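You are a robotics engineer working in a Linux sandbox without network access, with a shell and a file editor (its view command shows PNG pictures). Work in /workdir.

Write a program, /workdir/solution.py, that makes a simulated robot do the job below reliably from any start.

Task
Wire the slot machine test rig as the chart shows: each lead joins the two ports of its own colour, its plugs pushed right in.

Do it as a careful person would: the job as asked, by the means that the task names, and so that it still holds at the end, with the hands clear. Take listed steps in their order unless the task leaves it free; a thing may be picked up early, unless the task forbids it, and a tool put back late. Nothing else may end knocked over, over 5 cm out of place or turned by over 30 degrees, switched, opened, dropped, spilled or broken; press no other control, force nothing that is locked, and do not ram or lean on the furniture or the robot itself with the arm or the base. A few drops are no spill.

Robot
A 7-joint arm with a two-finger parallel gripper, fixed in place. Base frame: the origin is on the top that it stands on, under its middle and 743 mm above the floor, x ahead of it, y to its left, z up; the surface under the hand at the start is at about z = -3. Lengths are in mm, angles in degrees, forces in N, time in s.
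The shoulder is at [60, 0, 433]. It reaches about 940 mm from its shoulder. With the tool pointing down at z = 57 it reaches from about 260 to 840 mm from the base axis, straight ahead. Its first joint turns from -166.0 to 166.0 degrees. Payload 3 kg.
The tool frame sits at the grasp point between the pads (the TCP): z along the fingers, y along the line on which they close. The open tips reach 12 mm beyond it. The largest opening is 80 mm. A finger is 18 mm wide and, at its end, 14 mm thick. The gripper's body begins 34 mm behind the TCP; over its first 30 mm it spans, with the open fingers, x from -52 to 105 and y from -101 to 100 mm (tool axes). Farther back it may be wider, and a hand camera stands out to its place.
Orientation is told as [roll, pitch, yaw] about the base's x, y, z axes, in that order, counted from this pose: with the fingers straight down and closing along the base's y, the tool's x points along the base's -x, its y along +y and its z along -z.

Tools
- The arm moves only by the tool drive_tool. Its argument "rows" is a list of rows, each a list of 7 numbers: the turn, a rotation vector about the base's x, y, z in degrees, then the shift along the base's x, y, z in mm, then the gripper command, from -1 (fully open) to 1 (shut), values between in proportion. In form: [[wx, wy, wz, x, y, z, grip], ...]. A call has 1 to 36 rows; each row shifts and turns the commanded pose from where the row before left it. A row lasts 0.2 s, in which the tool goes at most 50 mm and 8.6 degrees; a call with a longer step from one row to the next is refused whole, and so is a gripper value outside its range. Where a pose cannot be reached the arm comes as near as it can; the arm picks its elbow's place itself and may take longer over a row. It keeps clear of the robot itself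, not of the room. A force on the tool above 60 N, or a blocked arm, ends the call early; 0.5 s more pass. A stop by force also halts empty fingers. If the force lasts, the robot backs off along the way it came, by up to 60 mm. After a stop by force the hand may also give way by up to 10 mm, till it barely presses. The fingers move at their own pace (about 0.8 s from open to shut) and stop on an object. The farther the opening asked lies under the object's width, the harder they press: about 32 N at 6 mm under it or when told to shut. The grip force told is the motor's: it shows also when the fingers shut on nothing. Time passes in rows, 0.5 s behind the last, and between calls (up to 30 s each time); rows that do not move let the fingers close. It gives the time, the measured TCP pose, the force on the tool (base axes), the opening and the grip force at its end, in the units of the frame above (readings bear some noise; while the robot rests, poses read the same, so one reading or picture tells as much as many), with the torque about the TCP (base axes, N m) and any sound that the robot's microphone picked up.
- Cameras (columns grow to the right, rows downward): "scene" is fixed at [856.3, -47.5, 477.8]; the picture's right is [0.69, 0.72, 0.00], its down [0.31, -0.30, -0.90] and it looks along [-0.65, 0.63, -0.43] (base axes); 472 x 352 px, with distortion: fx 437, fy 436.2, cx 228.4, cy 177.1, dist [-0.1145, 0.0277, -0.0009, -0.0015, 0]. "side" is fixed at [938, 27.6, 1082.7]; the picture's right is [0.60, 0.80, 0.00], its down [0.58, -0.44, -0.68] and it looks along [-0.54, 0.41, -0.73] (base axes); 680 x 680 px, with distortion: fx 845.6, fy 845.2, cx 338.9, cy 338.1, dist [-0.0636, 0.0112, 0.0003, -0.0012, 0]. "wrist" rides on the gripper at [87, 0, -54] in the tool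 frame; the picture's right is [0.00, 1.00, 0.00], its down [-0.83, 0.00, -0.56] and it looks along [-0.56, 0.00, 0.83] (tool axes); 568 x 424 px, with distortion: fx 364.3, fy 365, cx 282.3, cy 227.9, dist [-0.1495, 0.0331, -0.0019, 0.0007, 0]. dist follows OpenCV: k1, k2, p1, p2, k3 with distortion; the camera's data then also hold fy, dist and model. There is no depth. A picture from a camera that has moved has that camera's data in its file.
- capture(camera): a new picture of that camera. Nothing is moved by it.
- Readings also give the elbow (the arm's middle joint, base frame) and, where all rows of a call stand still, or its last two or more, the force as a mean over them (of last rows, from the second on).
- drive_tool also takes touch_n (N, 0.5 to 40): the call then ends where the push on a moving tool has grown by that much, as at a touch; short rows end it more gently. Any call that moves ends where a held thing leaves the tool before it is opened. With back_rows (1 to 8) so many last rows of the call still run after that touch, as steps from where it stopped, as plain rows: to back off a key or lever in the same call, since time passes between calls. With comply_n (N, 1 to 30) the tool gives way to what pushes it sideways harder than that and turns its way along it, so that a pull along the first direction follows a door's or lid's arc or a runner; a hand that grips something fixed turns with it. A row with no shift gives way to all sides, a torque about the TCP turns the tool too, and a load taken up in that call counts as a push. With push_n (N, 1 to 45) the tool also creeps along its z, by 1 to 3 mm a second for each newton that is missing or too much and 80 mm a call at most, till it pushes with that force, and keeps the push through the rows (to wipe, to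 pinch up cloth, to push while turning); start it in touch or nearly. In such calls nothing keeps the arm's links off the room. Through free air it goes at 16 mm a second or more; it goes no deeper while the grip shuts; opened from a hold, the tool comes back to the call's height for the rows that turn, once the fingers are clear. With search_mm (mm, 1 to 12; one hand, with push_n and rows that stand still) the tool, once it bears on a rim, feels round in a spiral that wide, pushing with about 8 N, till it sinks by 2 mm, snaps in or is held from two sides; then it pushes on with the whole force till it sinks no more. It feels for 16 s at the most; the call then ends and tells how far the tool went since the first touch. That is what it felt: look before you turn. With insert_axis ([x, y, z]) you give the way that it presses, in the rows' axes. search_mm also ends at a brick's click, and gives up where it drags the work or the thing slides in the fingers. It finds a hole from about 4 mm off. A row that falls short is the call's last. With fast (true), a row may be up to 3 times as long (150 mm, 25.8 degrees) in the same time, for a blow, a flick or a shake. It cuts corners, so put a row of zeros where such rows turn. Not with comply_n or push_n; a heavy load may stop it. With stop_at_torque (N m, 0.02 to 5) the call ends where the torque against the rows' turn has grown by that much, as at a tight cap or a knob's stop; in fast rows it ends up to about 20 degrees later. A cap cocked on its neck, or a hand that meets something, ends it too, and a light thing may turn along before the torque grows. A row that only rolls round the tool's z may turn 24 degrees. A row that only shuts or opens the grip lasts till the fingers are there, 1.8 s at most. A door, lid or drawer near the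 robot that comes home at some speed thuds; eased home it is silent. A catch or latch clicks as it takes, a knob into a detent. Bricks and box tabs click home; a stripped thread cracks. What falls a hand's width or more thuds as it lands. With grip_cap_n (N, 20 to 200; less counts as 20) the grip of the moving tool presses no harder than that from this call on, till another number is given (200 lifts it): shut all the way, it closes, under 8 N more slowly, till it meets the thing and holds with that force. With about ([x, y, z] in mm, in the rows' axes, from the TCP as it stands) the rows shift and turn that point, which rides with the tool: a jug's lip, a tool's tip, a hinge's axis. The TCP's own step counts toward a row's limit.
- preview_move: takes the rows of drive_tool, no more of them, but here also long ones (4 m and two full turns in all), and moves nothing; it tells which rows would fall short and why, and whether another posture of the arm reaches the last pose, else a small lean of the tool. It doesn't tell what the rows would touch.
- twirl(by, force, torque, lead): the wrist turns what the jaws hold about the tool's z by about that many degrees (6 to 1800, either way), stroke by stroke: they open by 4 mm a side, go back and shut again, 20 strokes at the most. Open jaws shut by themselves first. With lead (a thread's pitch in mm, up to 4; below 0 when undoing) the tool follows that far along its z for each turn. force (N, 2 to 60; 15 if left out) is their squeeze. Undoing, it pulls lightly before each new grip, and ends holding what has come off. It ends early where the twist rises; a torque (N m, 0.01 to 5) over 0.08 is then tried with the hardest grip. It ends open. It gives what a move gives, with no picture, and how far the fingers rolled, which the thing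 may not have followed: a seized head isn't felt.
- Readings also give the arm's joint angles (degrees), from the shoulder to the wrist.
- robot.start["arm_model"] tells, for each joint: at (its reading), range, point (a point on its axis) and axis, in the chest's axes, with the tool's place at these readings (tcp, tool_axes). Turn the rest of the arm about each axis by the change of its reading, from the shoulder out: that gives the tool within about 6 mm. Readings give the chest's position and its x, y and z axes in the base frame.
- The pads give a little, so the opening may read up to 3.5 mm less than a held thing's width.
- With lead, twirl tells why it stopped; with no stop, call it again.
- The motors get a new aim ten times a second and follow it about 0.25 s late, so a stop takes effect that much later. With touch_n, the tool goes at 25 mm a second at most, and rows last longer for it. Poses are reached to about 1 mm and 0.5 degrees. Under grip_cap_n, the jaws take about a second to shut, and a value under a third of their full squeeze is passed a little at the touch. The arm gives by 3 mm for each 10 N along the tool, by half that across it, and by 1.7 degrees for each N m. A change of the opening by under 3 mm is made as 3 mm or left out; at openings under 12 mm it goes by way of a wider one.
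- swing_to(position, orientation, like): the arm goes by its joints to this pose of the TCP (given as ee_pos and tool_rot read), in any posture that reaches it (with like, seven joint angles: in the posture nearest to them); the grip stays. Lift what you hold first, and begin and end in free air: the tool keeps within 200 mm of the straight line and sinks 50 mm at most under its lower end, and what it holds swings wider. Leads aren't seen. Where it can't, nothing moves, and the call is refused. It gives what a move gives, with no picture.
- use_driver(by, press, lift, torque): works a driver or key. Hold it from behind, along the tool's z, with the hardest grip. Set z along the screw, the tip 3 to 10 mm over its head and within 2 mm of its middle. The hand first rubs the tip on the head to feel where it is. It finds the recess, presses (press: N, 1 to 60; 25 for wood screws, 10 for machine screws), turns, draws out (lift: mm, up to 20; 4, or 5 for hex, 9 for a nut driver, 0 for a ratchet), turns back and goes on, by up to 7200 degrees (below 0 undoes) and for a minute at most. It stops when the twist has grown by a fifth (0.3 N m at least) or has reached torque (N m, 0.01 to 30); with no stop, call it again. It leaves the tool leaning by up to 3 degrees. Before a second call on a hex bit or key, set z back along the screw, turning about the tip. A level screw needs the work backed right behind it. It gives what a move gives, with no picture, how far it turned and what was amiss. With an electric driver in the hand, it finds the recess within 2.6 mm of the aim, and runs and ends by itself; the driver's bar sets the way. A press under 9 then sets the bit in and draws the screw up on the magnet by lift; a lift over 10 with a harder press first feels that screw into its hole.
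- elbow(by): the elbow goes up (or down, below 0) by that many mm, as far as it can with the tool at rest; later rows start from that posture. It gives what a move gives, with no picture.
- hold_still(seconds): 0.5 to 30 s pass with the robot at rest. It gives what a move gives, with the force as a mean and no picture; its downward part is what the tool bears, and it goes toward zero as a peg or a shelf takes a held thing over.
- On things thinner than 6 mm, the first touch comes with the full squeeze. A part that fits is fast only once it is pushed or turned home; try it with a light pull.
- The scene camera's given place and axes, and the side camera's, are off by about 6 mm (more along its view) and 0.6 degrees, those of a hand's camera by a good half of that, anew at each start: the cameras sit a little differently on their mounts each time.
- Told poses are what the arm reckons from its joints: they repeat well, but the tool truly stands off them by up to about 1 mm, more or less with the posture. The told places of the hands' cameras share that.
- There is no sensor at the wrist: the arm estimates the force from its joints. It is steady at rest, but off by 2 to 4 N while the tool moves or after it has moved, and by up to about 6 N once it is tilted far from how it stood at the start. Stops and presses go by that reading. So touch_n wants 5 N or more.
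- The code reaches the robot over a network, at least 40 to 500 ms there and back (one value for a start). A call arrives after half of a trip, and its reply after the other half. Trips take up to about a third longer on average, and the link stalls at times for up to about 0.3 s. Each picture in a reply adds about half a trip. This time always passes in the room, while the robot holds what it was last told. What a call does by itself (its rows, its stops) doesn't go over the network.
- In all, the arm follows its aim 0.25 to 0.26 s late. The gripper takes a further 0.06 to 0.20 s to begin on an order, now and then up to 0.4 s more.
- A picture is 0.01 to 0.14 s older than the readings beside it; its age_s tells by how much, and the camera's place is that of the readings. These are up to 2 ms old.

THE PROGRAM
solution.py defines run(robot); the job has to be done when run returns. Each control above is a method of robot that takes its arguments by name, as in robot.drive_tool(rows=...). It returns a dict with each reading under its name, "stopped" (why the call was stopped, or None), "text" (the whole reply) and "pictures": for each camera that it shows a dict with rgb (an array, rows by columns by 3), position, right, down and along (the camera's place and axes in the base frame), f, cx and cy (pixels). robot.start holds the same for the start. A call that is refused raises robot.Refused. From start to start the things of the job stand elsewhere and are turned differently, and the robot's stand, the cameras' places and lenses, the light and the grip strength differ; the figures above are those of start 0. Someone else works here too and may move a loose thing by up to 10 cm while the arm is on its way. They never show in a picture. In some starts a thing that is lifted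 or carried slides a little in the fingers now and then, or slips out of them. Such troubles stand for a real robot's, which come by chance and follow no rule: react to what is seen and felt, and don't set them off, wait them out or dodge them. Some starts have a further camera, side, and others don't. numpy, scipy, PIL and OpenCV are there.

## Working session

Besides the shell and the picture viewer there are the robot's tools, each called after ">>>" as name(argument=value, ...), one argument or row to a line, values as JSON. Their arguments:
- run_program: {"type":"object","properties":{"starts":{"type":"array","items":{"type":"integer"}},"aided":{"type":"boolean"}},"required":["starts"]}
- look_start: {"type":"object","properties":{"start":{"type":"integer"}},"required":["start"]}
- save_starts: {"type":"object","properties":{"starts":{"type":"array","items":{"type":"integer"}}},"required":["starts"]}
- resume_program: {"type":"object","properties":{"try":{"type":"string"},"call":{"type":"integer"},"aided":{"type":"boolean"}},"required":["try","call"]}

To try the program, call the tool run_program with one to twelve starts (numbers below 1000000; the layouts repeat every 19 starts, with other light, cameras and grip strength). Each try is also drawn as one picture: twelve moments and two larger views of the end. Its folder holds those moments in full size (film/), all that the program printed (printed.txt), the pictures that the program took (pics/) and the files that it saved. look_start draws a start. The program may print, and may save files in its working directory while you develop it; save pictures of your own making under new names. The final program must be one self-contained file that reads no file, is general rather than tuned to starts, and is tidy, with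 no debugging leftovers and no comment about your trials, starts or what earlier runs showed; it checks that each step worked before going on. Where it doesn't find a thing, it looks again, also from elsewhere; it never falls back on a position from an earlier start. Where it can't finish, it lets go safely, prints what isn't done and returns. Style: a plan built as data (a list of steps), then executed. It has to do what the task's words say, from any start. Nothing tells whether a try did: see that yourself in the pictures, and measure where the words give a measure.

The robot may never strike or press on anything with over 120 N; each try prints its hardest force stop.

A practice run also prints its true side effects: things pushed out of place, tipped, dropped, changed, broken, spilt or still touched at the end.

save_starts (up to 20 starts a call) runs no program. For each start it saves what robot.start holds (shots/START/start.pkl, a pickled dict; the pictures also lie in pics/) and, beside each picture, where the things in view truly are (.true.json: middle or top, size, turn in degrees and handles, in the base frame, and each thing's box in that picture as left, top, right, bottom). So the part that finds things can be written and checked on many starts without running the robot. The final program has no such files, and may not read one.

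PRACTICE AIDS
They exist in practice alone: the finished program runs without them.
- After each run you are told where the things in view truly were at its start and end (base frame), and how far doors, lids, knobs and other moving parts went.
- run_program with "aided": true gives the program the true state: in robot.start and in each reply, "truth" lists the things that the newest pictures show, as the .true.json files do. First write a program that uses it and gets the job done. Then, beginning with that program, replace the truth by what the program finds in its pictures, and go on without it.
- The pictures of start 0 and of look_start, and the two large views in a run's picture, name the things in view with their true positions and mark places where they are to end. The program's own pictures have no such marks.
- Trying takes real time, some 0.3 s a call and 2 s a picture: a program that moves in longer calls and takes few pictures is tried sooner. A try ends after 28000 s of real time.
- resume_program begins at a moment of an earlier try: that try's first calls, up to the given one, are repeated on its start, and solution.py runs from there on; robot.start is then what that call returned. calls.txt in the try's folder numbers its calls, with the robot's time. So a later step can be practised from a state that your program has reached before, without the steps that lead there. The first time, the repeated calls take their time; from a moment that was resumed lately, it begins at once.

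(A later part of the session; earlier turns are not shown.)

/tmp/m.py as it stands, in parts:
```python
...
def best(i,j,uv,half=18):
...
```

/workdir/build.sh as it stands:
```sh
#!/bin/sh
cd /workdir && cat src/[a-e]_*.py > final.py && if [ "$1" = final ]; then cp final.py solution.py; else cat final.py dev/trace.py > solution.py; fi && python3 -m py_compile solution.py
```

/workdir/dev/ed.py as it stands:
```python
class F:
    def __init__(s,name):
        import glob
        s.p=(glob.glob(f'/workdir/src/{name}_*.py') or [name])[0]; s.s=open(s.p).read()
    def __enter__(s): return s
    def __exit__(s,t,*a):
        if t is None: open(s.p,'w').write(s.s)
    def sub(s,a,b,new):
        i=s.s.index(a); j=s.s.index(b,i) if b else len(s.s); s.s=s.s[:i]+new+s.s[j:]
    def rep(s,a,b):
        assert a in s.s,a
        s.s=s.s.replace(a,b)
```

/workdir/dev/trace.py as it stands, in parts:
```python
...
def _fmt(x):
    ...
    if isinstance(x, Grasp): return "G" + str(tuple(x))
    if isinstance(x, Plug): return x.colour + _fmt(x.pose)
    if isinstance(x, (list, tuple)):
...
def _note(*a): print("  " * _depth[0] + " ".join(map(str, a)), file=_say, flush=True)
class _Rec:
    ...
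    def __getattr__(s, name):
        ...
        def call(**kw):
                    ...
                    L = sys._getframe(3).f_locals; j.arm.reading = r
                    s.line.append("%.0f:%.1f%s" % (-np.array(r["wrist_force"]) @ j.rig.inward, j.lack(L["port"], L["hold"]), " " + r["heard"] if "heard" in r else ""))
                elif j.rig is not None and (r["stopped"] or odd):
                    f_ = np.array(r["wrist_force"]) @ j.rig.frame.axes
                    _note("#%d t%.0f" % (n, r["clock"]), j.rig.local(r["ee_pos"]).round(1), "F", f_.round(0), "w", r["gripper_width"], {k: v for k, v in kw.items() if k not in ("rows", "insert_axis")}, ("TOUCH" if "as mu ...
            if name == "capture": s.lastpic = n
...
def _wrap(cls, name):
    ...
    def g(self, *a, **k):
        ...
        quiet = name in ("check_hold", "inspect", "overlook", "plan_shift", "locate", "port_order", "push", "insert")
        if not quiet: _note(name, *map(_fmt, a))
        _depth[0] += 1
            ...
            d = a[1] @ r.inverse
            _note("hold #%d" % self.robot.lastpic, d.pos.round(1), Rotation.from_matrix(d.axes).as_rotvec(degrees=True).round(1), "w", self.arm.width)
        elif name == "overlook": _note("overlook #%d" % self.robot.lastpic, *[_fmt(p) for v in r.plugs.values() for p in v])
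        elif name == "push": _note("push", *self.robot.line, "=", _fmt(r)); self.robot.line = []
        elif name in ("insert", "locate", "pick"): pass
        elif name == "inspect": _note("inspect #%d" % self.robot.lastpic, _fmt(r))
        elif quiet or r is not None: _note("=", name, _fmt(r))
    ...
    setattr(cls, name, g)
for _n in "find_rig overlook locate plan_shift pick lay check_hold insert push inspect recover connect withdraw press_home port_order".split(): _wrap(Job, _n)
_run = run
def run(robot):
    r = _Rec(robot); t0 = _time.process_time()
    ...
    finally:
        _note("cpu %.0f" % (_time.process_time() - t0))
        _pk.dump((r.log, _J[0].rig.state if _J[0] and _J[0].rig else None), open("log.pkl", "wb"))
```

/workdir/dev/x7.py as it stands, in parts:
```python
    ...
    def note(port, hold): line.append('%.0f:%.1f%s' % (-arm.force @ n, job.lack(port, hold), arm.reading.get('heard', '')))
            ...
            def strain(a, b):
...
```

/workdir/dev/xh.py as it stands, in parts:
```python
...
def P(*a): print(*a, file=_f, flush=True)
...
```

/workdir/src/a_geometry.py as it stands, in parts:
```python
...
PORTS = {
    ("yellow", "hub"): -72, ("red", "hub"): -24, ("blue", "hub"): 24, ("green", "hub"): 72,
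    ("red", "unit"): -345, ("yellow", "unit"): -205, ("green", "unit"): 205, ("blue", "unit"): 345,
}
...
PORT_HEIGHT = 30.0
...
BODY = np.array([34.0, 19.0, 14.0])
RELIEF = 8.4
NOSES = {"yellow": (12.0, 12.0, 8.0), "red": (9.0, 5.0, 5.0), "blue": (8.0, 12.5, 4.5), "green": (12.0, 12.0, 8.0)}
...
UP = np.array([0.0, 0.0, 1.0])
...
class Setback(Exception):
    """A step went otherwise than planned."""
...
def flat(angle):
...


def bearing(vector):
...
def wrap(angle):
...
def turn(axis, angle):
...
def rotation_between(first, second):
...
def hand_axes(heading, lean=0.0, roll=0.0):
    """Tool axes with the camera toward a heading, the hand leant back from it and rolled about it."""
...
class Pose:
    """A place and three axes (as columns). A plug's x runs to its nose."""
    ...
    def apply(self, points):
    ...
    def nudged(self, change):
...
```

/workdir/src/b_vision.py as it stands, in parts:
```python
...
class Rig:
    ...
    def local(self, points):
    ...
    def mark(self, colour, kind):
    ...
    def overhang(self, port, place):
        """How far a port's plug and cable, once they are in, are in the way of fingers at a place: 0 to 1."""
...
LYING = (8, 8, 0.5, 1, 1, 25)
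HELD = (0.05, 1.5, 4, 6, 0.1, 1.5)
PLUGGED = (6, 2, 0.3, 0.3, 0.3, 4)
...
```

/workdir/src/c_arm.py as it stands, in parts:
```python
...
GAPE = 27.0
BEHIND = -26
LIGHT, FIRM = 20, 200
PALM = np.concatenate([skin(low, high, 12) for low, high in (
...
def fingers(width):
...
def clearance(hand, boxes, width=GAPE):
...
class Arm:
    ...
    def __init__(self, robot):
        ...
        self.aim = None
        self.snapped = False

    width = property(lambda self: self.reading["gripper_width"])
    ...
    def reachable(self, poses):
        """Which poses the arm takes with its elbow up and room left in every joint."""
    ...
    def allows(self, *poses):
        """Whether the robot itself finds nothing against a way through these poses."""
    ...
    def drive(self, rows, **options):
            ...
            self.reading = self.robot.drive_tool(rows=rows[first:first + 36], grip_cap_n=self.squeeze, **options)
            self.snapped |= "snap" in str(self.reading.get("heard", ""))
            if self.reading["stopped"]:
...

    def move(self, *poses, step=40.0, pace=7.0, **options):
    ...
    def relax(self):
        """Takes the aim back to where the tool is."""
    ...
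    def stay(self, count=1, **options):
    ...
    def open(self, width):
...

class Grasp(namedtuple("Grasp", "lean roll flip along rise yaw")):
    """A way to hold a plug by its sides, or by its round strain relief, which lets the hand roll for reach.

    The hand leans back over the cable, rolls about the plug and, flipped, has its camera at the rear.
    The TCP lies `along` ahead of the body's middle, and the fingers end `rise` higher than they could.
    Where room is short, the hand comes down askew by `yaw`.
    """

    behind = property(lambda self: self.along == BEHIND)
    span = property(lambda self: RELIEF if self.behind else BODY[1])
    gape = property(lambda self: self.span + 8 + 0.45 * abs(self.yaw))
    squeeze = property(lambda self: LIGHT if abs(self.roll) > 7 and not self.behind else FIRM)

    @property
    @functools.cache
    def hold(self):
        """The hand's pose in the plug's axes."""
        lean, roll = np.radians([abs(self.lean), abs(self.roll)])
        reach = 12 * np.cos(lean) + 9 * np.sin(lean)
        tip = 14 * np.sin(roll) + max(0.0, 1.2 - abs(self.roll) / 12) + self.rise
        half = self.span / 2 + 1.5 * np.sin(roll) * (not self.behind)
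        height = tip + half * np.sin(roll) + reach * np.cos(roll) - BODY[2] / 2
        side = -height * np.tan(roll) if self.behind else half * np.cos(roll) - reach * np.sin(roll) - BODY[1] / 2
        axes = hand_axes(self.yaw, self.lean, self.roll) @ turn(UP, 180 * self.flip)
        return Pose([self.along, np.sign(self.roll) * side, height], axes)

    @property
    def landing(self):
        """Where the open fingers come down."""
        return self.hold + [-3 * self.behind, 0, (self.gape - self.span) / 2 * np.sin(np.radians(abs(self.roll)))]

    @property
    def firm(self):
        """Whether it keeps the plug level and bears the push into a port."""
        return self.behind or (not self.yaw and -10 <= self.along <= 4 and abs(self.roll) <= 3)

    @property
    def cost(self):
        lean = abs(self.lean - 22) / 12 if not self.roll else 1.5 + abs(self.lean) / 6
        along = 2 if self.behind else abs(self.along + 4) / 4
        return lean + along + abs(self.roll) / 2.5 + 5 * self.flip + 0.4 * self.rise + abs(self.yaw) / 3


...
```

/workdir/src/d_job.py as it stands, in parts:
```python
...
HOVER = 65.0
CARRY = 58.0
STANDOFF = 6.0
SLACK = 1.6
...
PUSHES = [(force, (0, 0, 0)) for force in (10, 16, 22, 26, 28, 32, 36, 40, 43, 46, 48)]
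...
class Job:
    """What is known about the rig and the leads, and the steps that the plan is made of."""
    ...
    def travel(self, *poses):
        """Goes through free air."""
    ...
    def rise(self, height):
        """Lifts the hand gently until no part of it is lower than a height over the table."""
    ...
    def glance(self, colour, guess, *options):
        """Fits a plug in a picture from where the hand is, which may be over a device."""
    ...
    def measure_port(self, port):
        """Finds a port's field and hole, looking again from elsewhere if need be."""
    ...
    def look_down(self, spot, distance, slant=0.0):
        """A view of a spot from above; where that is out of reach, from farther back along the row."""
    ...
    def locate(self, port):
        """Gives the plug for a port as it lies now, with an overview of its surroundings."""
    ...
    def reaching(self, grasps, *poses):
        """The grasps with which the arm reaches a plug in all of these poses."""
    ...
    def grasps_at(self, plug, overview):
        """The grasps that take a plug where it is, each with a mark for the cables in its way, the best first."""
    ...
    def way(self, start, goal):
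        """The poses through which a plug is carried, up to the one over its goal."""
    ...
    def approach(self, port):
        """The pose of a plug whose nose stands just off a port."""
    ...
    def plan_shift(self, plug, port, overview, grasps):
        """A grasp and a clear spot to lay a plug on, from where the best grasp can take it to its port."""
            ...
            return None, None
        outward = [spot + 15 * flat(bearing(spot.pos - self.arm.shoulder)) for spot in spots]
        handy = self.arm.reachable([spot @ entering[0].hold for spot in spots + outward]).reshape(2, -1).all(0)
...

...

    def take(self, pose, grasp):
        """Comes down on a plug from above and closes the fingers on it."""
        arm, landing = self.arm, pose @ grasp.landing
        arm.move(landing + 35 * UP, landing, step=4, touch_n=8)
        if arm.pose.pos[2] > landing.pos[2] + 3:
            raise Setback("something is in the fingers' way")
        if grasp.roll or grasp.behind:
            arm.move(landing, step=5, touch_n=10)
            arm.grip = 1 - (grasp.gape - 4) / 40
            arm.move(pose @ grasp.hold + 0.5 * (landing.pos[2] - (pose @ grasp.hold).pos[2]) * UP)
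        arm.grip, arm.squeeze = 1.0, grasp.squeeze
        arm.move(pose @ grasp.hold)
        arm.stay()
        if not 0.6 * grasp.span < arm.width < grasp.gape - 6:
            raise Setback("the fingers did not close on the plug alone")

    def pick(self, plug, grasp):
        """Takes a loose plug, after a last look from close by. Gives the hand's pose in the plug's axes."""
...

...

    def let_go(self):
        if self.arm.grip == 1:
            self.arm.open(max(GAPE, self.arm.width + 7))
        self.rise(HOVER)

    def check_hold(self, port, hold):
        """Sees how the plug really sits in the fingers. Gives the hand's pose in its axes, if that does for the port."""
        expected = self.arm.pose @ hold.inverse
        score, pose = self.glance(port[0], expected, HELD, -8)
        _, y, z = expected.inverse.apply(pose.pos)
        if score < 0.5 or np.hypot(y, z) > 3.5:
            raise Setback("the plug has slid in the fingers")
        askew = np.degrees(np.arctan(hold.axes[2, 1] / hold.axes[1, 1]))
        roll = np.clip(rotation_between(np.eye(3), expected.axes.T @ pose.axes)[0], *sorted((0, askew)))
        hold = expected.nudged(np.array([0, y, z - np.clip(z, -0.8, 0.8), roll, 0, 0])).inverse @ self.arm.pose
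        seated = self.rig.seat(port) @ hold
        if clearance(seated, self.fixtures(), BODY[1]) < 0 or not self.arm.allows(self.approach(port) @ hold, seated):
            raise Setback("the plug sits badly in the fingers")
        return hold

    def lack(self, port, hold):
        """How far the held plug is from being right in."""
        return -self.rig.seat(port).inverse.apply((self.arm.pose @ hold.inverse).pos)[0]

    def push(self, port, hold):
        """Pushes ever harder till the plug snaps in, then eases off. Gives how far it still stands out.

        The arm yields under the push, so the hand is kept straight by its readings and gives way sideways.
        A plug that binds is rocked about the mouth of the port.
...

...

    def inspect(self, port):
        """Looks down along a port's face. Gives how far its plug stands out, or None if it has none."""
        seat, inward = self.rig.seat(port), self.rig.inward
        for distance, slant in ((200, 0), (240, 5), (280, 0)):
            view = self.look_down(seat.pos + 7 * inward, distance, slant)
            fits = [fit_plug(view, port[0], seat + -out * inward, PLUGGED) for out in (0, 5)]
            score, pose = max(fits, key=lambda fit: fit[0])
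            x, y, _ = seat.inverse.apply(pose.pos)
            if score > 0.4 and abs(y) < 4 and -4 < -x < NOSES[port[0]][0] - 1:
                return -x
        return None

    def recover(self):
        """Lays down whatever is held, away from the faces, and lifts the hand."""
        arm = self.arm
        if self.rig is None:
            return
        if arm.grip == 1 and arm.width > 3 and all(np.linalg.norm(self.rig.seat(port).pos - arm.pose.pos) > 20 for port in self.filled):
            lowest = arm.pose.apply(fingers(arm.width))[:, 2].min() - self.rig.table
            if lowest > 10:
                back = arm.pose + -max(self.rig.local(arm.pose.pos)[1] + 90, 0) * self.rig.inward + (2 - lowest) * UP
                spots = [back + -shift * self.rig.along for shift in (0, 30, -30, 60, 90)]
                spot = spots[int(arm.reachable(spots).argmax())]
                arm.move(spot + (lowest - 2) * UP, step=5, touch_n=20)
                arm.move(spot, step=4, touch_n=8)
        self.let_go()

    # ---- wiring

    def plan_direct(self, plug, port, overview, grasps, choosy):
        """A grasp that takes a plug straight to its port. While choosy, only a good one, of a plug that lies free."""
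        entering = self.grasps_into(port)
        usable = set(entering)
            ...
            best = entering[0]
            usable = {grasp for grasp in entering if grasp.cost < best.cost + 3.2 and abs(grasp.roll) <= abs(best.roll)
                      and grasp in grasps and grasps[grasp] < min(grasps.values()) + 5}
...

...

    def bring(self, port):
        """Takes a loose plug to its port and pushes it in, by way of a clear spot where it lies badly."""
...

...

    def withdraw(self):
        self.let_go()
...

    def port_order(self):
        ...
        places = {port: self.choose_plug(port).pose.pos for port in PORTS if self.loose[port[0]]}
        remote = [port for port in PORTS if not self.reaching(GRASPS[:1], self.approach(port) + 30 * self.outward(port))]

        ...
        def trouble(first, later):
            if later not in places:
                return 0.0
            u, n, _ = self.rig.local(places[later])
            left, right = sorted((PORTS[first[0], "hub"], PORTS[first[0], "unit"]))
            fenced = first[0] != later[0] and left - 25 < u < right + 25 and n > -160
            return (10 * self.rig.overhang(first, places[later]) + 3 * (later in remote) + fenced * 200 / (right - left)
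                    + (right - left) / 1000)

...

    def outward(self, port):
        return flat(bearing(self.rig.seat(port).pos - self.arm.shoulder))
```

View /tmp/a.png

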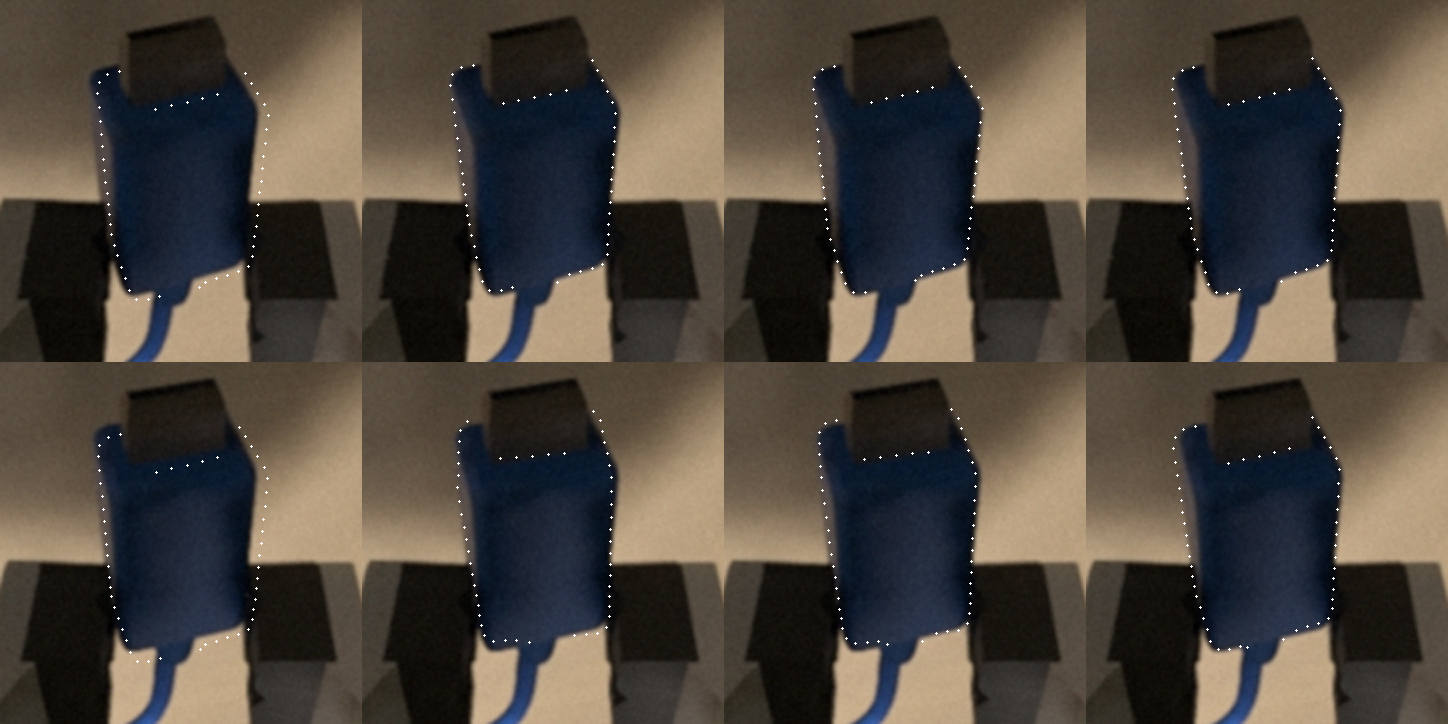

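```bash
cd /workdir && PYTHONPATH=dev python3 - <<'E'
from ed import F
with F('c') as f:
    f.rep("BEHIND = -26\n", "")
    f.rep("        self.snapped = False\n", '        self.sounds = ""\n')
    f.rep('''self.snapped |= "snap" in str(self.reading.get("heard", ""))''', '''self.sounds += str(self.reading.get("heard", ""))''')
    f.sub("class Grasp(", None, '''class Grasp(namedtuple("Grasp", "lean roll flip along rise yaw")):
    """A way to take a lying plug by its sides.

    The hand leans back over the cable, rolls about the plug and, flipped, has its camera at the rear.
    The TCP lies `along` ahead of the body's middle, and the fingers end `rise` higher than they could.
    Where room is short, the hand comes down askew by `yaw`.
    """

    span = BODY[1]
    gape = property(lambda self: GAPE + 0.45 * abs(self.yaw))

    @property
    @functools.cache
    def hold(self):
        """The hand's pose in the plug's axes."""
        lean, roll = np.radians([abs(self.lean), abs(self.roll)])
        reach = 12 * np.cos(lean) + 9 * np.sin(lean)
        tip = 14 * np.sin(roll) + max(0.0, 1.2 - abs(self.roll) / 12) + self.rise
        half = self.span / 2 + 1.5 * np.sin(roll)
        side = half * np.cos(roll) - reach * np.sin(roll) - self.span / 2
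        height = tip + half * np.sin(roll) + reach * np.cos(roll) - BODY[2] / 2
        axes = hand_axes(self.yaw, self.lean, self.roll) @ turn(UP, 180 * self.flip)
        return Pose([self.along, np.sign(self.roll) * side, height], axes)

    @property
    def landing(self):
        """Where the open fingers come down."""
        return self.hold + (self.gape - self.span) / 2 * np.sin(np.radians(abs(self.roll))) * UP

    @property
    def squeeze(self):
        """A hard grip of a rolled hand would twist the plug out."""
        return LIGHT if abs(self.roll) > 7 else FIRM

    @property
    def firm(self):
        """Whether it keeps the plug level and bears the push into a port."""
        return not self.yaw and not self.roll and -10 <= self.along <= 4 and self.lean >= 0

    @property
    def cost(self):
        lean = abs(self.lean - 22) / 12 if not self.roll else 1.5 + abs(self.lean) / 6
        place = abs(self.along + 4) / 4 + 0.4 * self.rise
        return lean + place + abs(self.roll) / 2.5 + 5 * self.flip + abs(self.yaw) / 3


class RearGrasp(namedtuple("RearGrasp", "roll flip")):
    """A way to hold a plug in a port by its round strain relief.

    The fingers bear on the back of the body, and the hand may roll, which takes it farther.
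    """

    span, gape, squeeze = RELIEF, 18.0, FIRM
    landing = property(lambda self: self.hold + [-3, 0, 0])

    @property
    def hold(self):
        axes = hand_axes(0, 0, self.roll) @ turn(UP, 180 * self.flip)
        return Pose([-BODY[0] / 2 - 9, 0, 0] - 5 * axes[:, 2], axes)


def either_way(*angles):
    return [side * angle for angle in angles for side in (1, -1)]


def all_grasps():
    rolls = [0] + either_way(3, 6, 9, 12, 15, 18, 21)
    square = itertools.product((-12, 0, 6, 14, 22, 30, 38), rolls, (0, 1), (-4, -9, 2, 9, -14, -19), (0, 4.5), [0])
    askew = itertools.product((0, 14, 30), [0] + either_way(6, 12, 16), [0], (-4, -12), (0, 4.5), either_way(12, 24))
    grasps = [Grasp(*values) for values in itertools.chain(square, askew)]
    return sorted((grasp for grasp in grasps if not grasp.rise or abs(grasp.roll) < 8), key=lambda grasp: grasp.cost)


GRASPS = all_grasps()
REAR_GRASPS = [RearGrasp(roll, flip) for flip in (0, 1) for roll in [0] + either_way(*range(4, 31, 2))]
''')
with F('b') as f:
    f.rep("HELD = (0.05, 1.5, 4, 6, 0.1, 1.5)", "HELD = (0.05, 1.5, 4, 1, 0.1, 1.5)")
with F('d') as f:
    f.sub("    def take(", "    def pick(", '''    def take(self, pose, grasp):
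        """Comes down on a plug from above and closes the fingers on it."""
        arm, hand, landing = self.arm, pose @ grasp.hold, pose @ grasp.landing
        arm.move(landing + 35 * UP, landing, step=4, touch_n=8)
        if arm.pose.pos[2] > landing.pos[2] + 3:
            raise Setback("something is in the fingers' way")
        if not np.allclose(landing.pos, hand.pos):
            arm.move(landing, step=5, touch_n=10)
            arm.grip = 1 - (grasp.gape - 4) / 40
            arm.move(hand + 0.4 * (landing.pos - hand.pos) * UP)
        arm.grip, arm.squeeze = 1.0, grasp.squeeze
        arm.move(hand)
        arm.stay()
        if not 0.65 * grasp.span < arm.width < grasp.gape - 6:
            raise Setback("the fingers did not close on the plug alone")

''')
    f.sub("    def let_go(", "    def lack(", '''    def let_go(self):
        """Opens and lifts the hand. Its cable may wedge a plug between the fingers, so they open wider on the way."""
        arm = self.arm
        if arm.grip == 1:
            arm.squeeze = FIRM
            arm.open(max(GAPE, arm.width + 7))
            arm.move(arm.pose + 10 * UP, step=5, touch_n=20)
            arm.open(44)
        self.rise(HOVER)

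    def check_hold(self, port, hold):
        """Sees over a port how the plug really sits in the fingers. Gives the hand's pose in the plug's axes."""
        above = self.approach(port) + (CARRY - PORT_HEIGHT) * UP
        for aside in (0, 45):
            self.carry(hold, above + -aside * self.outward(port))
            expected = self.arm.pose @ hold.inverse
            score, pose = self.glance(port[0], expected, HELD, -8)
            _, y, z = expected.inverse.apply(pose.pos)
            if score > 0.5 and np.hypot(y, z) > 3.5:
                raise Setback("the plug has slid in the fingers")
            if score > 0.5:
                hold = hold + [0, -y, np.clip(z, -0.8, 0.8) - z]
                break
        if aside:
            self.carry(hold, above)
        return hold

''')
    f.sub("    def push(", "    def inspect(", '''    def bear(self, port, hold, force, rock=(0, 0, 0)):
        """One step toward a force along a plug in its port. Gives why it was stopped, or None.

        The arm yields under a load, so the hand is kept straight by its readings and gives way sideways.
        """
        arm, inward = self.arm, self.rig.inward
        spin = 0.8 * rotation_between(arm.pose.axes, (self.rig.seat(port).nudged(np.r_[0, 0, 0, rock]) @ hold).axes)
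        push = -arm.force @ inward
        shift = np.clip(0.35 * (force - push), -3, 4) * inward + 0.09 * (arm.force + push * inward)
        return arm.strain(spin, shift + np.cross(np.radians(spin), arm.pose.pos - self.rig.mark(*port)))

    def push(self, port, hold):
        """Pushes ever harder till the plug snaps in, rocking it if it binds. Gives whether its nose is in the hole."""
        arm, inward, rim = self.arm, self.rig.inward, NOSES[port[0]][0] - 2
        for force, rock in PUSHES:
            if self.bear(port, hold, force, rock):
                break
            push, lack = -arm.force @ inward, self.lack(port, hold)
            tip = (arm.pose @ hold.inverse).apply([BODY[0] / 2 + lack, 0, 0])
            astray = np.linalg.norm(tip - self.rig.mark(*port)) > 6
            snapped = "snap" in arm.sounds
            if astray or lack < (-3 if snapped else -0.5) or (push > 21 and (snapped or lack > rim)):
                break
        arm.relax()
        return "snap" in arm.sounds or self.lack(port, hold) < rim

    def insert(self, port, hold):
        """Puts the held plug into its port, feeling for the hole where the nose meets the rim."""
        arm, inward, nose = self.arm, self.rig.inward, NOSES[port[0]][0]
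        self.carry(hold, *self.way(arm.pose @ hold.inverse, self.approach(port))[:-1])
        for search in (0, 3, 5):
            seen = self.check_hold(port, hold)
            self.carry(seen, self.approach(port))
            arm.move(self.approach(port) @ seen + 3 * inward)
            arm.sounds = ""
            arm.move(self.rig.seat(port) @ seen, step=1.5, touch_n=8)
            if search and "snap" not in arm.sounds:
                arm.move(arm.pose + -2 * inward)
                arm.stay(2, push_n=12, search_mm=search, insert_axis=inward.tolist())
            if self.push(port, seen):
                self.filled.add(port)
                return self.let_go()
            arm.move(arm.pose + -(nose + STANDOFF - self.lack(port, seen)) * inward, step=4)
        raise Setback("the plug did not go in")

    def take_rear(self, port, pose, goal):
        """Takes a port's plug by its strain relief, so that it can be pushed into a goal. Gives the hand's pose in its axes."""
        seat, fixtures = self.rig.seat(goal), self.fixtures(port)
        farthest = self.approach(goal) + 5 * self.outward(goal)
        for grasp in self.reaching(REAR_GRASPS, pose, farthest, seat + 30 * UP):
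            hands = [place @ grasp.hold for place in (pose + HOVER * UP, pose, farthest, seat)]
            if min(clearance(hand, fixtures, grasp.gape) for hand in hands) > 2 and self.arm.allows(*hands):
                self.arm.open(grasp.gape)
                self.travel(hands[0])
                self.take(pose, grasp)
                self.arm.sounds = ""
                return grasp.hold
        raise Setback("the plug cannot be reached")

    def press_home(self, port, pose):
        """Pushes in, from behind, a plug that stands out of its port."""
        self.push(port, self.take_rear(port, pose, port))
        self.let_go()

    def transfer(self, source, port):
        """Takes the plug out of one port and puts it into another."""
        arm = self.arm
        hold = self.take_rear(source, self.inspect(source), port)
        for force in range(8, 48, 4):
            if self.bear(source, hold, -force) or self.lack(source, hold) > 6:
                break
        arm.relax()
        if arm.width < 0.65 * RELIEF:
            raise Setback("the fingers slid off the plug")
        self.filled.discard(source)
        self.home.discard(source)
        self.carry(hold, self.approach(source))
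        self.insert(port, hold)

''')
    f.sub("    def inspect(", "    # ---- wiring", '''    def inspect(self, port):
        """Looks down along a port's face. Gives the pose of its plug."""
        seat, inward, mouth = self.rig.seat(port), self.rig.inward, Pose([BODY[0] / 2, 0, 0], np.eye(3))
        guesses = [seat @ mouth.nudged(np.r_[-out, 0, 0, 0, 0, yaw]) @ mouth.inverse
                   for out, yaw in ((0, 0), (5, 0), (5, 14), (5, -14))]
        for distance, slant in ((200, 0), (240, 5), (280, 0)):
            view = self.look_down(seat.pos + 7 * inward, distance, slant)
            score, pose = max((fit_plug(view, port[0], guess, PLUGGED) for guess in guesses), key=lambda fit: fit[0])
            x, y, _ = (seat @ mouth).inverse.apply((pose @ mouth).pos)
            if score > 0.4 and abs(y) < 5 and -4 < -x < NOSES[port[0]][0] - 1:
                return pose if -x > SLACK else seat
        self.filled.discard(port)
        raise Setback("the port is empty")

    def recover(self):
        """Lays down whatever is held, away from the faces and within easy reach, and lifts the hand."""
        arm, rig = self.arm, self.rig
        if rig is None:
            return
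        plugged = any(np.linalg.norm(rig.seat(port).apply([-12, 0, 5]) - arm.pose.pos) < 24 for port in self.filled)
        lowest = arm.pose.apply(fingers(arm.width))[:, 2].min() - rig.table
        if arm.grip == 1 and arm.width > 3 and lowest > 10 and not plugged:
            back = arm.pose + -max(rig.local(arm.pose.pos)[1] + 100, 0) * rig.inward + (2 - lowest) * UP
            far = np.sign((back.pos - arm.shoulder) @ rig.along) * rig.along
            spots = [back + -shift * far for shift in (0, -30, 30, -60, 60, 90, 120, 150, 180)]
            handy = arm.reachable([Pose(spot.pos + 25 * far, hand_axes(rig.heading)) for spot in spots])
            spot = spots[int((handy & arm.reachable(spots)).argmax())]
            arm.move(back + (lowest - 2) * UP, spot + (lowest - 2) * UP, step=5, touch_n=20)
            arm.move(spot, step=4, touch_n=8)
        self.let_go()

''')
    f.sub("    def bring(", "    def withdraw(", '''    def bring(self, owner, port):
        """Takes the loose plug that belongs to one port into a port, by way of a clear spot where it lies badly."""
        for shifts in range(4):
            plug, overview = self.locate(owner)
            grasps = self.grasps_at(plug, overview)
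            grasp = self.plan_direct(plug, port, overview, grasps, shifts < 2)
            if grasp is None:
                grasp, spot = self.plan_shift(plug, port, overview, grasps)
                if grasp:
                    self.shift(plug, grasp, spot)
                    continue
                grasp = self.plan_direct(plug, port, overview, grasps, False)
            if grasp is None:
                break
            hold = self.pick(plug, grasp)
            self.note(plug)
            return self.insert(port, hold)
        raise Setback("the plug cannot be taken where it lies")

    def remote(self, port):
        """Whether only a rolled hand reaches a port. Its plug is then given that hold in the hub's port."""
        return not self.reaching([grasp for grasp in GRASPS if grasp.firm], self.approach(port) + 8 * self.outward(port))

    def connect(self, port):
        """Sees to it that a port has its plug, right in."""
        hub = (port[0], "hub")
        for unmeasured in {port, hub} - self.measured:
            self.measure_port(unmeasured)
        self.home.discard(port)
        if port not in self.filled and port != hub and self.remote(port):
            if hub not in self.filled:
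                self.bring(port, hub)
            self.transfer(hub, port)
        elif port not in self.filled:
            self.bring(port, port)
        for _ in range(2):
            pose = self.inspect(port)
            if np.allclose(pose.pos, self.rig.seat(port).pos):
                return self.home.add(port)
            self.press_home(port, pose)
        raise Setback("the plug is not right in")

''')
    f.rep("remote = [port for port in PORTS if not self.reaching(GRASPS[:1], self.approach(port) + 30 * self.outward(port))]", "remote = list(filter(self.remote, PORTS))")
    f.rep('''            if later not in places:
                return 0.0
''', '''            if later in remote or later not in places:
                return 100.0 * (later in remote)
''')
    f.rep('''            return (10 * self.rig.overhang(first, places[later]) + 3 * (later in remote) + fenced * 200 / (right - left)
                    + (right - left) / 1000)''', '''            return 10 * self.rig.overhang(first, places[later]) + fenced * 200 / (right - left) + (right - left) / 1000''')
    f.rep('''        return flat(bearing(self.rig.seat(port).pos - self.arm.shoulder))''', '''        """The way along the row that leads away from the robot at a port."""
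        return np.sign((self.rig.seat(port).pos - self.arm.shoulder) @ self.rig.along) * self.rig.along''')
    f.rep("spot + 15 * flat(", "spot + 35 * flat(")
    f.rep(" and abs(grasp.roll) <= abs(best.roll)", "")
with F('dev/trace.py') as f:
    f.rep('''j.lack(L["port"], L["hold"]), " " + r["heard"]''', '''j.lack(L["port"], L["hold"]), r["heard"]''')
    f.rep('''    if isinstance(x, Plug)''', '''    if isinstance(x, RearGrasp): return "R" + str(tuple(x))\n    if isinstance(x, Plug)''')
    f.rep('''elif name == "inspect": _note("inspect #%d" % self.robot.lastpic, _fmt(r))''', '''elif name == "inspect": _note("inspect #%d" % self.robot.lastpic, "%.2f" % _fit[0], _fmt(self.rig.seat(a[0]).inverse @ _fit[1]), "h%.0f" % wrap(_fit[1].heading - self.rig.heading))''')
    f.rep('''"w", self.arm.width)''', '''"w", self.arm.width, "s%.2f" % _fit[0])''')
    f.rep(", Rotation.from_matrix(d.axes).as_rotvec(degrees=True).round(1)", "")
    f.rep("press_home port_order", "press_home transfer take port_order")
    f.rep('''        if not quiet: _note''', '''        if name == "take": quiet = type(a[1]) is Grasp\n        if not quiet: _note''')
    f.rep('''("insert", "locate", "pick")''', '''("insert", "locate", "pick", "take")''')
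    f.rep('''("rows", "insert_axis")''', '''("rows", "insert_axis", "grip_cap_n")''')
    f.rep("_run = run\n", '''_fit = [0, None, None]; _fit_plug = fit_plug
def fit_plug(view, *a):
    r = _fit_plug(view, *a)
    if view is not _fit[2] or r[0] > _fit[0]: _fit[:] = [*r, view]
    return r
_run = run
''')
    f.rep('''_note("cpu %.0f" % (_time.process_time() - t0))''', '''_note("cpu %.0f" % (_time.process_time() - t0), "grip", max(x[2].get("gripper_force", 0) for x in r.log))''')
E
cat > dev/x8.py <<'E'


_ins = Job.insert; _P = list(PUSHES)
def _insert(self, port, hold):
    PUSHES[:] = [(10, (0,0,0)), (13, (0,0,0)), (15, (0,0,0)), (15, (0,0,0))]
    try: return _ins(self, port, hold)
    finally: PUSHES[:] = _P
Job.insert = _insert
E
./build.sh
```

```text
(no output)
```

>>> run_program(
  starts=[2,13,6,18],
  aided=true,
)

```text
start 2: the program ran to its end; ended at 446 s after 353 calls; force stops 0; side effects: none; picture: runs/023_start2/film.png
truly, at the start (base frame, mm): red lead middle [341.0, -388.0, 0.0]; red plug middle [557.0, -393.0, 4.0], turned -59.0 degrees; red plug middle [132.0, -312.0, 4.0], turned 47.0 degrees; yellow lead middle [345.0, -333.0, 0.0]; yellow plug middle [396.0, -266.0, 4.0], turned 6.0 degrees; yellow plug middle [288.0, -260.0, 4.0], turned 3.0 degrees; green lead middle [631.0, -358.0, 3.0]; green plug middle [555.0, -306.0, 5.0], turned 14.0 degrees; green plug middle [699.0, -278.0, 4.0], turned -15.0 degrees; blue lead middle [668.0, -348.0, 0.0]; blue plug middle [511.0, -257.0, 4.0], turned 5.0 degrees; blue plug middle [827.0, -253.0, 4.0], turned -8.0 degrees; salami baguette middle [-81.0, -282.0, 20.0], turned 5.0 degrees
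truly, at the end (base frame, mm): red lead middle [331.0, -301.0, 11.0]; red plug middle [490.0, -221.0, 27.0], turned 0.0 degrees; red plug middle [169.0, -220.0, 29.0], turned 0.0 degrees; yellow lead middle [375.0, -285.0, 22.0]; yellow plug middle [442.0, -219.0, 28.0], turned -1.0 degrees; yellow plug middle [309.0, -218.0, 27.0], turned 0.0 degrees; green lead middle [652.0, -285.0, 19.0]; green plug middle [586.0, -219.0, 27.0], turned 0.0 degrees; green plug middle [719.0, -220.0, 28.0], turned -1.0 degrees; blue lead middle [581.0, -329.0, 9.0]; blue plug middle [513.0, -259.0, 4.0], turned -5.0 degrees; blue plug middle [539.0, -221.0, 27.0], turned 1.0 degrees; salami baguette middle [-81.0, -282.0, 20.0], turned 5.0 degrees; courgette baguette middle [-80.0, -190.0, 20.0], turned -3.0 degrees; serving board middle [-81.0, -237.0, 3.0], turned 0.0 degrees
Not done: blue plug at the unit

start 13: the program ran to its end; ended at 411 s after 357 calls; force stops 0; side effects: none; picture: runs/023_start13/film.png
truly, at the start (base frame, mm): red lead middle [449.0, 292.0, -3.0]; red plug middle [308.0, 393.0, 3.0], turned 102.0 degrees; red plug middle [386.0, 137.0, 3.0], turned 122.0 degrees; yellow lead middle [391.0, 298.0, -1.0]; yellow plug middle [316.0, 337.0, 3.0], turned 98.0 degrees; yellow plug middle [326.0, 271.0, 3.0], turned 69.0 degrees; green lead middle [418.0, 543.0, -1.0]; green plug middle [344.0, 528.0, 3.0], turned 43.0 degrees; green plug middle [378.0, 631.0, 3.0], turned 60.0 degrees; blue lead middle [473.0, 513.0, -3.0]; blue plug middle [304.0, 451.0, 3.0], turned 48.0 degrees; blue plug middle [482.0, 688.0, 3.0], turned 48.0 degrees; wiring chart middle [-34.0, 463.0, 128.0], turned 90.0 degrees
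truly, at the end (base frame, mm): red lead middle [339.0, 238.0, 6.0]; red plug middle [284.0, 414.0, 26.0], turned 80.0 degrees; red plug middle [232.0, 97.0, 25.0], turned 81.0 degrees; yellow lead middle [328.0, 290.0, 20.0]; yellow plug middle [274.0, 367.0, 26.0], turned 80.0 degrees; yellow plug middle [253.0, 236.0, 26.0], turned 81.0 degrees; green lead middle [373.0, 564.0, 18.0]; green plug middle [298.0, 509.0, 26.0], turned 81.0 degrees; green plug middle [319.0, 640.0, 26.0], turned 81.0 degrees; blue lead middle [383.0, 400.0, 3.0]; blue plug middle [303.0, 446.0, 3.0], turned -4.0 degrees; blue plug middle [292.0, 462.0, 26.0], turned 82.0 degrees; salami baguette middle [255.0, -160.0, 19.0], turned 86.0 degrees; serving board middle [211.0, -152.0, 2.0], turned 81.0 degrees; courgette baguette middle [164.0, -145.0, 19.0], turned 78.0 degrees
Not done: blue plug at the unit

start 6: the program ran to its end; ended at 416 s after 322 calls; force stops 0; side effects: none; picture: runs/023_start6/film.png
truly, at the start (base frame, mm): red lead middle [517.0, 481.0, -7.0]; red plug middle [335.0, 444.0, -2.0], turned 133.0 degrees; red plug middle [588.0, 355.0, -2.0], turned 128.0 degrees; yellow lead middle [497.0, 421.0, -6.0]; yellow plug middle [412.0, 414.0, -2.0], turned 144.0 degrees; yellow plug middle [494.0, 327.0, -2.0], turned 139.0 degrees; green lead middle [142.0, 397.0, -6.0]; green plug middle [234.0, 365.0, -2.0], turned -141.0 degrees; green plug middle [68.0, 313.0, -2.0], turned 143.0 degrees; blue lead middle [95.0, 459.0, -7.0]; blue plug middle [244.0, 414.0, -2.0], turned 148.0 degrees; blue plug middle [-54.0, 348.0, -2.0], turned -169.0 degrees; wiring chart middle [433.0, -33.0, 123.0], turned -167.0 degrees
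truly, at the end (base frame, mm): red lead middle [469.0, 391.0, 1.0]; red plug middle [326.0, 290.0, 19.0], turned -173.0 degrees; red plug middle [645.0, 329.0, 21.0], turned -173.0 degrees; yellow lead middle [433.0, 367.0, 13.0]; yellow plug middle [374.0, 294.0, 20.0], turned -173.0 degrees; yellow plug middle [506.0, 310.0, 21.0], turned -173.0 degrees; green lead middle [162.0, 334.0, 12.0]; green plug middle [231.0, 277.0, 20.0], turned -172.0 degrees; green plug middle [99.0, 261.0, 21.0], turned -173.0 degrees; blue lead middle [101.0, 353.0, 0.0]; blue plug middle [279.0, 284.0, 20.0], turned -173.0 degrees; blue plug middle [-40.0, 246.0, 19.0], turned -173.0 degrees
All eight plugs are in.

start 18: the program ran to its end; ended at 982 s after 649 calls; force stops 0; side effects: none; picture: runs/023_start18/film.png
truly, at the start (base frame, mm): red lead middle [262.0, -410.0, -4.0]; red plug middle [384.0, -346.0, 1.0], turned 23.0 degrees; red plug middle [97.0, -289.0, 1.0], turned 36.0 degrees; yellow lead middle [342.0, -442.0, 0.0]; yellow plug middle [377.0, -380.0, 2.0], turned 20.0 degrees; yellow plug middle [285.0, -365.0, 1.0], turned 8.0 degrees; green lead middle [622.0, -415.0, -3.0]; green plug middle [524.0, -386.0, 1.0], turned 39.0 degrees; green plug middle [703.0, -332.0, 1.0], turned -32.0 degrees; blue lead middle [547.0, -464.0, -4.0]; blue plug middle [503.0, -326.0, 1.0], turned -51.0 degrees; blue plug middle [729.0, -444.0, 1.0], turned -55.0 degrees; wiring chart middle [602.0, -5.0, 126.0], turned 6.0 degrees
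truly, at the end (base frame, mm): red lead middle [257.0, -348.0, 5.0]; red plug middle [429.0, -278.0, 24.0], turned -5.0 degrees; red plug middle [109.0, -252.0, 24.0], turned -4.0 degrees; yellow lead middle [309.0, -333.0, 19.0]; yellow plug middle [381.0, -273.0, 24.0], turned -5.0 degrees; yellow plug middle [249.0, -262.0, 24.0], turned -5.0 degrees; green lead middle [585.0, -356.0, 18.0]; green plug middle [525.0, -285.0, 24.0], turned -5.0 degrees; green plug middle [657.0, -296.0, 25.0], turned -5.0 degrees; blue lead middle [462.0, -439.0, 1.0]; blue plug middle [464.0, -361.0, 2.0], turned 2.0 degrees; blue plug middle [478.0, -284.0, 22.0], turned -3.0 degrees; salami baguette middle [-145.0, -295.0, 17.0], turned 0.0 degrees; serving board middle [-142.0, -251.0, 0.0], turned -5.0 degrees; courgette baguette middle [-138.0, -204.0, 17.0], turned -8.0 degrees; white pizza box inner wall middle [-289.0, -228.0, -5.0], turned to 0.0 degrees (shut 90.0, open 0.0)
truly, parts that move: white pizza box inner wall turns from 90 (shut) to 0 (open) degrees: 0 at the start, 0 to 0 on the way, 0 at the end
Not done: blue plug at the hub, blue plug at the unit
```

```bash
cd /workdir; cat > dev/brief.py <<'E'
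import sys,re
# one line per step; ordinary successes are shortened
for run in sys.argv[1:]:
    print('==',run); steps=[]
    for l in open(f'/workdir/runs/{run}/say.txt'):
        if not l.startswith(' ') and not l.startswith(('overlook','recover')): steps.append([])
        if steps: steps[-1].append(l.strip())
    ok=[]; prev=None
    for s in steps:
        out=[]; npre=0
        for l in s:
            if l.startswith(('overlook','find_rig','withdraw','= port_order','recover')) or re.match(r'!! (connect|insert|transfer|pick Setback\("some|press_home)',l) and any('!!' in o for o in out): continue
            if 'TOUCH' in l and ("'touch_n': 8" in l or "'touch_n': 7" in l): continue
            if 'preview' in l: npre+=1; continue
            if l.startswith('push'):
                m=re.findall(r'(-?\d+):(-?[\d.]+)(\w*)',l); k=[i for i,x in enumerate(m) if x[2]=='snap']
                l='push snap@%s'%(max([int(x[0]) for x in m[:k[0]+1]])) if k else 'push '+' '.join(f'{a}:{b}{c}' for a,b,c in m[::max(1,len(m)//6)]+m[-1:])+l[l.index(' ='):]
            l=re.sub(r'Setback|connect |blueP|redP|greenP|yellowP|p\([^)]*\) P','',l).replace(', ',',').replace('= plan_shift','shift')
            if l.startswith(('lay','shift [G')): l=l[:3] if l[0]=='l' else 'to'+l[l.index('P('):-1]
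            out.append(l[:150])
        if npre>2: out.append(f'({npre} previews)')
        t=' | '.join(out)
        m=re.fullmatch(r'\[(\w)\w+ (\w)\w+\] \| (.*lay \| )?pick [^|]* \| hold #\d+ (\[.*?\]) w \S+ s(\S+) \| push snap@(\d+) \| inspect #\d+ (\S+) p\((\S+)[^|]*',t)
        m2=re.fullmatch(r'\[(\w)\w+ (\w)\w+\] \| inspect #\d+ (\S+) p\((\S+)[^|]*',t)
        if m:
            h=[float(x) for x in m[4][1:-1].split()]
            ok.append(f"{m[1]}{m[2]}{'*'*t.count('lay')}:{m[6]}N"+(f' hold{m[4]}s{m[5]}' if max(map(abs,h))>1 or float(m[5])<0.6 else ''))
        elif m2: ok.append(m2[4]+(f'(s{m2[3]})' if float(m2[3])<0.6 else ''))
        elif t:
            if ok: print(' ',*ok); ok=[]
            key=re.sub(r'[-\d.]+','',t)
            print('  same' if key==prev else t); prev=key
E
python3 dev/brief.py 023_start2 023_start13 023_start6 023_start18 | cut -c1-900
```

```text
== 023_start2
[blue unit] | toP(178.5 -75.0 7.0 h0) | pick (313.5 -48.8 7.2 h-8) G(6,-15,0,-4,0,0) | lay | pick (253.5 -44.3 7.2 h13) G(6,0,0,-4,0,0) | hold #76 [-0.  -0.9  0. ] w 18.4 s0.96 | push snap@14 | transfer [blue hub] [blue unit] | inspect #92 0.93 p(0.3 -0.0 0.2) h-0 | !! transfer ('the plug cannot be reached')
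[blue unit] | transfer [blue hub] [blue unit] | inspect #95 0.93 p(0.3 0.0 0.2) h-0 | !! transfer ('the plug cannot be reached')
  same
  same
  yh:18N gh:14N yu:18N hold[ 0.  -0.4  2.2]s0.74 gu:17N
shift [None None]
  0.2
  same
[red hub] | toP(-31.0 -165.0 7.0 h0) | pick (44.0 -190.5 7.2 h-59) G(22,0,0,-4,0,0) | lay | pick (-27.8 -164.5 7.2 h-3) G(22,0,0,-4,0,0) | !! check_hold ('the plug has slid in the fingers')
  rh:13N ru:23N hold[ 0.  -0.8 -1.4]s0.69
[blue unit] | transfer [blue hub] [blue unit] | inspect #325 0.91 p(0.3 -0.3 0.2) h0 | !! transfer ('the plug cannot be reached')
  same
  same
  0.5 0.0 2.1 1.0 0.3 0.4 0.0
cpu 39 grip 27.7
== 023_start13
[blue unit] | toP(145.0 -105.0 7.0 h0) | pick (280.0 -166.9 6.9 h-34) G(0,-12,0,-4,0,0) | lay | pick (145.0 -106.1 7.2 h20) G(22,0,0,-4,0,0) | hold #72 [0.  0.1 0. ] w 18.1 s0.65 | push snap@11 | transfer [blue hub] [blue unit] | inspect #88 0.60 p(0.3 -0.1 0.1) h0 | !! transfer ('the plug cannot be reached')
[blue unit] | transfer [blue hub] [blue unit] | inspect #91 0.57 p(0.7 -0.1 0.1) h1 | !! transfer ('the plug cannot be reached')
  same
  same
  gh:13N yu:11N
[green unit] | pick (205.0 -75.4 6.7 h-22) G(22,0,0,-4,0,0) | hold #167 [ 0.   0.3 -2.7] w 18.1 s0.88 | push 5:13.4 11:13.6 19:13.5 22:13.4 22:13.4 = False | !! check_hold ('the plug has slid in the fingers')
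[green unit] | pick (205.6 -92.4 6.8 h-19) G(22,0,0,-4,0,0) | hold #200 [0.  0.1 1.1] w 18.1 s0.80 | push snap@14 | inspect #217 0.94 p(0.1 0.7 -0.2) h0 | !! locate ('the plug was not found') | !! locate ('the plug was not found')
  0.4(s0.56) rh:11N yh:19N ru:6N
[blue unit] | transfer [blue hub] [blue unit] | inspect #329 0.69 p(0.4 -0.6 0.1) h1 | !! transfer ('the plug cannot be reached')
  same
  same
  0.6 1.2 0.8 0.5 0.2 0.1 0.2
cpu 32 grip 51.8
== 023_start6
  yh:17N gh:10N yu:17N gu*:29N rh:21N bh:16N ru:28N bu:29N -0.4 0.1 1.0 2.1 -0.3 0.5 0.6 -1.4
cpu 27 grip 64.8
== 023_start18
[blue unit] | toP(155.3 -120.0 7.0 h0) | pick (290.3 -157.5 7.0 h-50) G(30,0,0,-4,0,-12) | lay | pick (157.6 -120.2 7.2 h-8) G(22,0,0,-4,0,0) | hold #70 [ 0.  -0.3 -0.4] w 18.6 s0.82 | push snap@30 | transfer [blue hub] [blue unit] | inspect #88 1.00 p(0.5 -0.4 0.2) h-0 | take P(24.0 -17.0 30.0 h0) R(-16,0) | #107 t158 [ 22.7 -51.3  37.1] F [ 0. -0. -3.] w 5.9 {'touch_n': 14} TOUCH | !! insert ('the plug caught on something or slipped out') | #108 t160 [ 23.6 -54.4  37.5] F [ 1. -3. -1.] w 5.1 {'touch_n': 20} TOUCH
[blue unit] | toP(21.0 -90.0 7.0 h0) | pick (51.0 -58.4 7.1 h-64) G(6,9,0,-4,0,0) | lay | !! locate ('the plug was not found')
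[blue unit] | !! locate ('the plug was not found')
[blue unit] | !! locate ('the plug was not found') | !! locate ('the plug was not found') | !! locate ('the plug was not found')
[blue hub] | pick (18.9 -95.6 7.2 h4) G(22,0,0,-4,4.5,0) | hold #195 [ 0.  -0.3 -0.4] w 18.4 s0.95 | #196 t270 [ 24.9 -35.7  56. ] F [ 1. -0.  2.] w 18.4 {'touch_n': 14} TOUCH | !! insert ('the plug caught on something or slipped out')
[blue hub] | pick (18.3 -100.3 7.1 h5) G(22,0,0,-4,4.5,0) | hold #218 [ 0.  -0.5  0. ] w 18.6 s0.86 | #219 t310 [ 23.8 -35.6  55.4] F [ 2. -0.  1.] w 18.4 {'touch_n': 14} TOUCH | !! insert ('the plug caught on something or slipped out')
[blue hub] | !! locate ('the plug was not found')
  same
shift [None None]
  gh:24N gu*:37N hold[ 0.  -0.5 -1.3]s0.85
toP(-98.5 -150.0 7.0 h0)
pick (-68.5 -134.1 7.2 h7) G(22,0,0,-4,4.5,0)
lay
[red hub] | pick (-63.6 -88.9 7.1 h27) G(22,0,0,-4,0,0) | !! check_hold ('the plug has slid in the fingers')
  rh:24N yh:22N yu:23N ru:23N
[blue unit] | pick (54.3 -108.8 7.2 h-37) G(22,0,0,-4,4.5,0) | hold #502 [ 0.  -0.7 -1.2] w 18.4 s0.91 | #503 t746 [ 23. -35.  55.] F [ 1. -1.  1.] w 18.4 {'touch_n': 14} TOUCH | !! insert ('the plug caught on something or slipped out')
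[blue unit] | pick (15.7 -99.5 7.1 h6) G(22,0,0,-4,4.5,0) | hold #528 [ 0.  -0.1 -0. ] w 18.6 s0.95 | #529 t790 [ 23.6 -35.   54.2] F [-0. -1.  1.] w 18.4 {'touch_n': 14} TOUCH | !! insert ('the plug caught on something or slipped out')
[blue unit] | pick (15.3 -98.1 7.2 h7) G(22,0,0,-4,4.5,0) | hold #554 [ 0.  -0.4  0.1] w 18.6 s0.95 | #555 t833 [ 24.5 -36.1  54.8] F [ 1. -1.  3.] w 18.4 {'touch_n': 14} TOUCH | !! insert ('the plug caught on something or slipped out')
[blue hub] | pick (16.0 -99.3 7.1 h7) G(22,0,0,-4,4.5,0) | hold #577 [ 0.  -0.1  2.7] w 18.4 s0.93 | #578 t873 [ 24.3 -36.2  54.7] F [1. 0. 2.] w 18.4 {'touch_n': 14} TOUCH | !! insert ('the plug caught on something or slipped out')
[blue hub] | pick (14.3 -100.2 7.2 h8) G(22,0,0,-4,4.5,0) | hold #600 [ 0.  -0.5  2.5] w 18.6 s0.90 | #601 t913 [ 24.1 -36.5  54.4] F [ 1. -0.  1.] w 18.4 {'touch_n': 14} TOUCH | !! insert ('the plug caught on something or slipped out')
[blue hub] | pick (16.6 -97.6 7.2 h7) G(22,0,0,-4,4.5,0) | hold #623 [ 0.  -0.6 -1.2] w 18.4 s0.95 | #624 t953 [ 23.5 -35.2  54.1] F [ 0. -1.  2.] w 18.4 {'touch_n': 14} TOUCH | !! insert ('the plug caught on something or slipped out')
  0.1 1.4 0.5 -0.0 1.7 0.5
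cpu 91 grip 21.8
```

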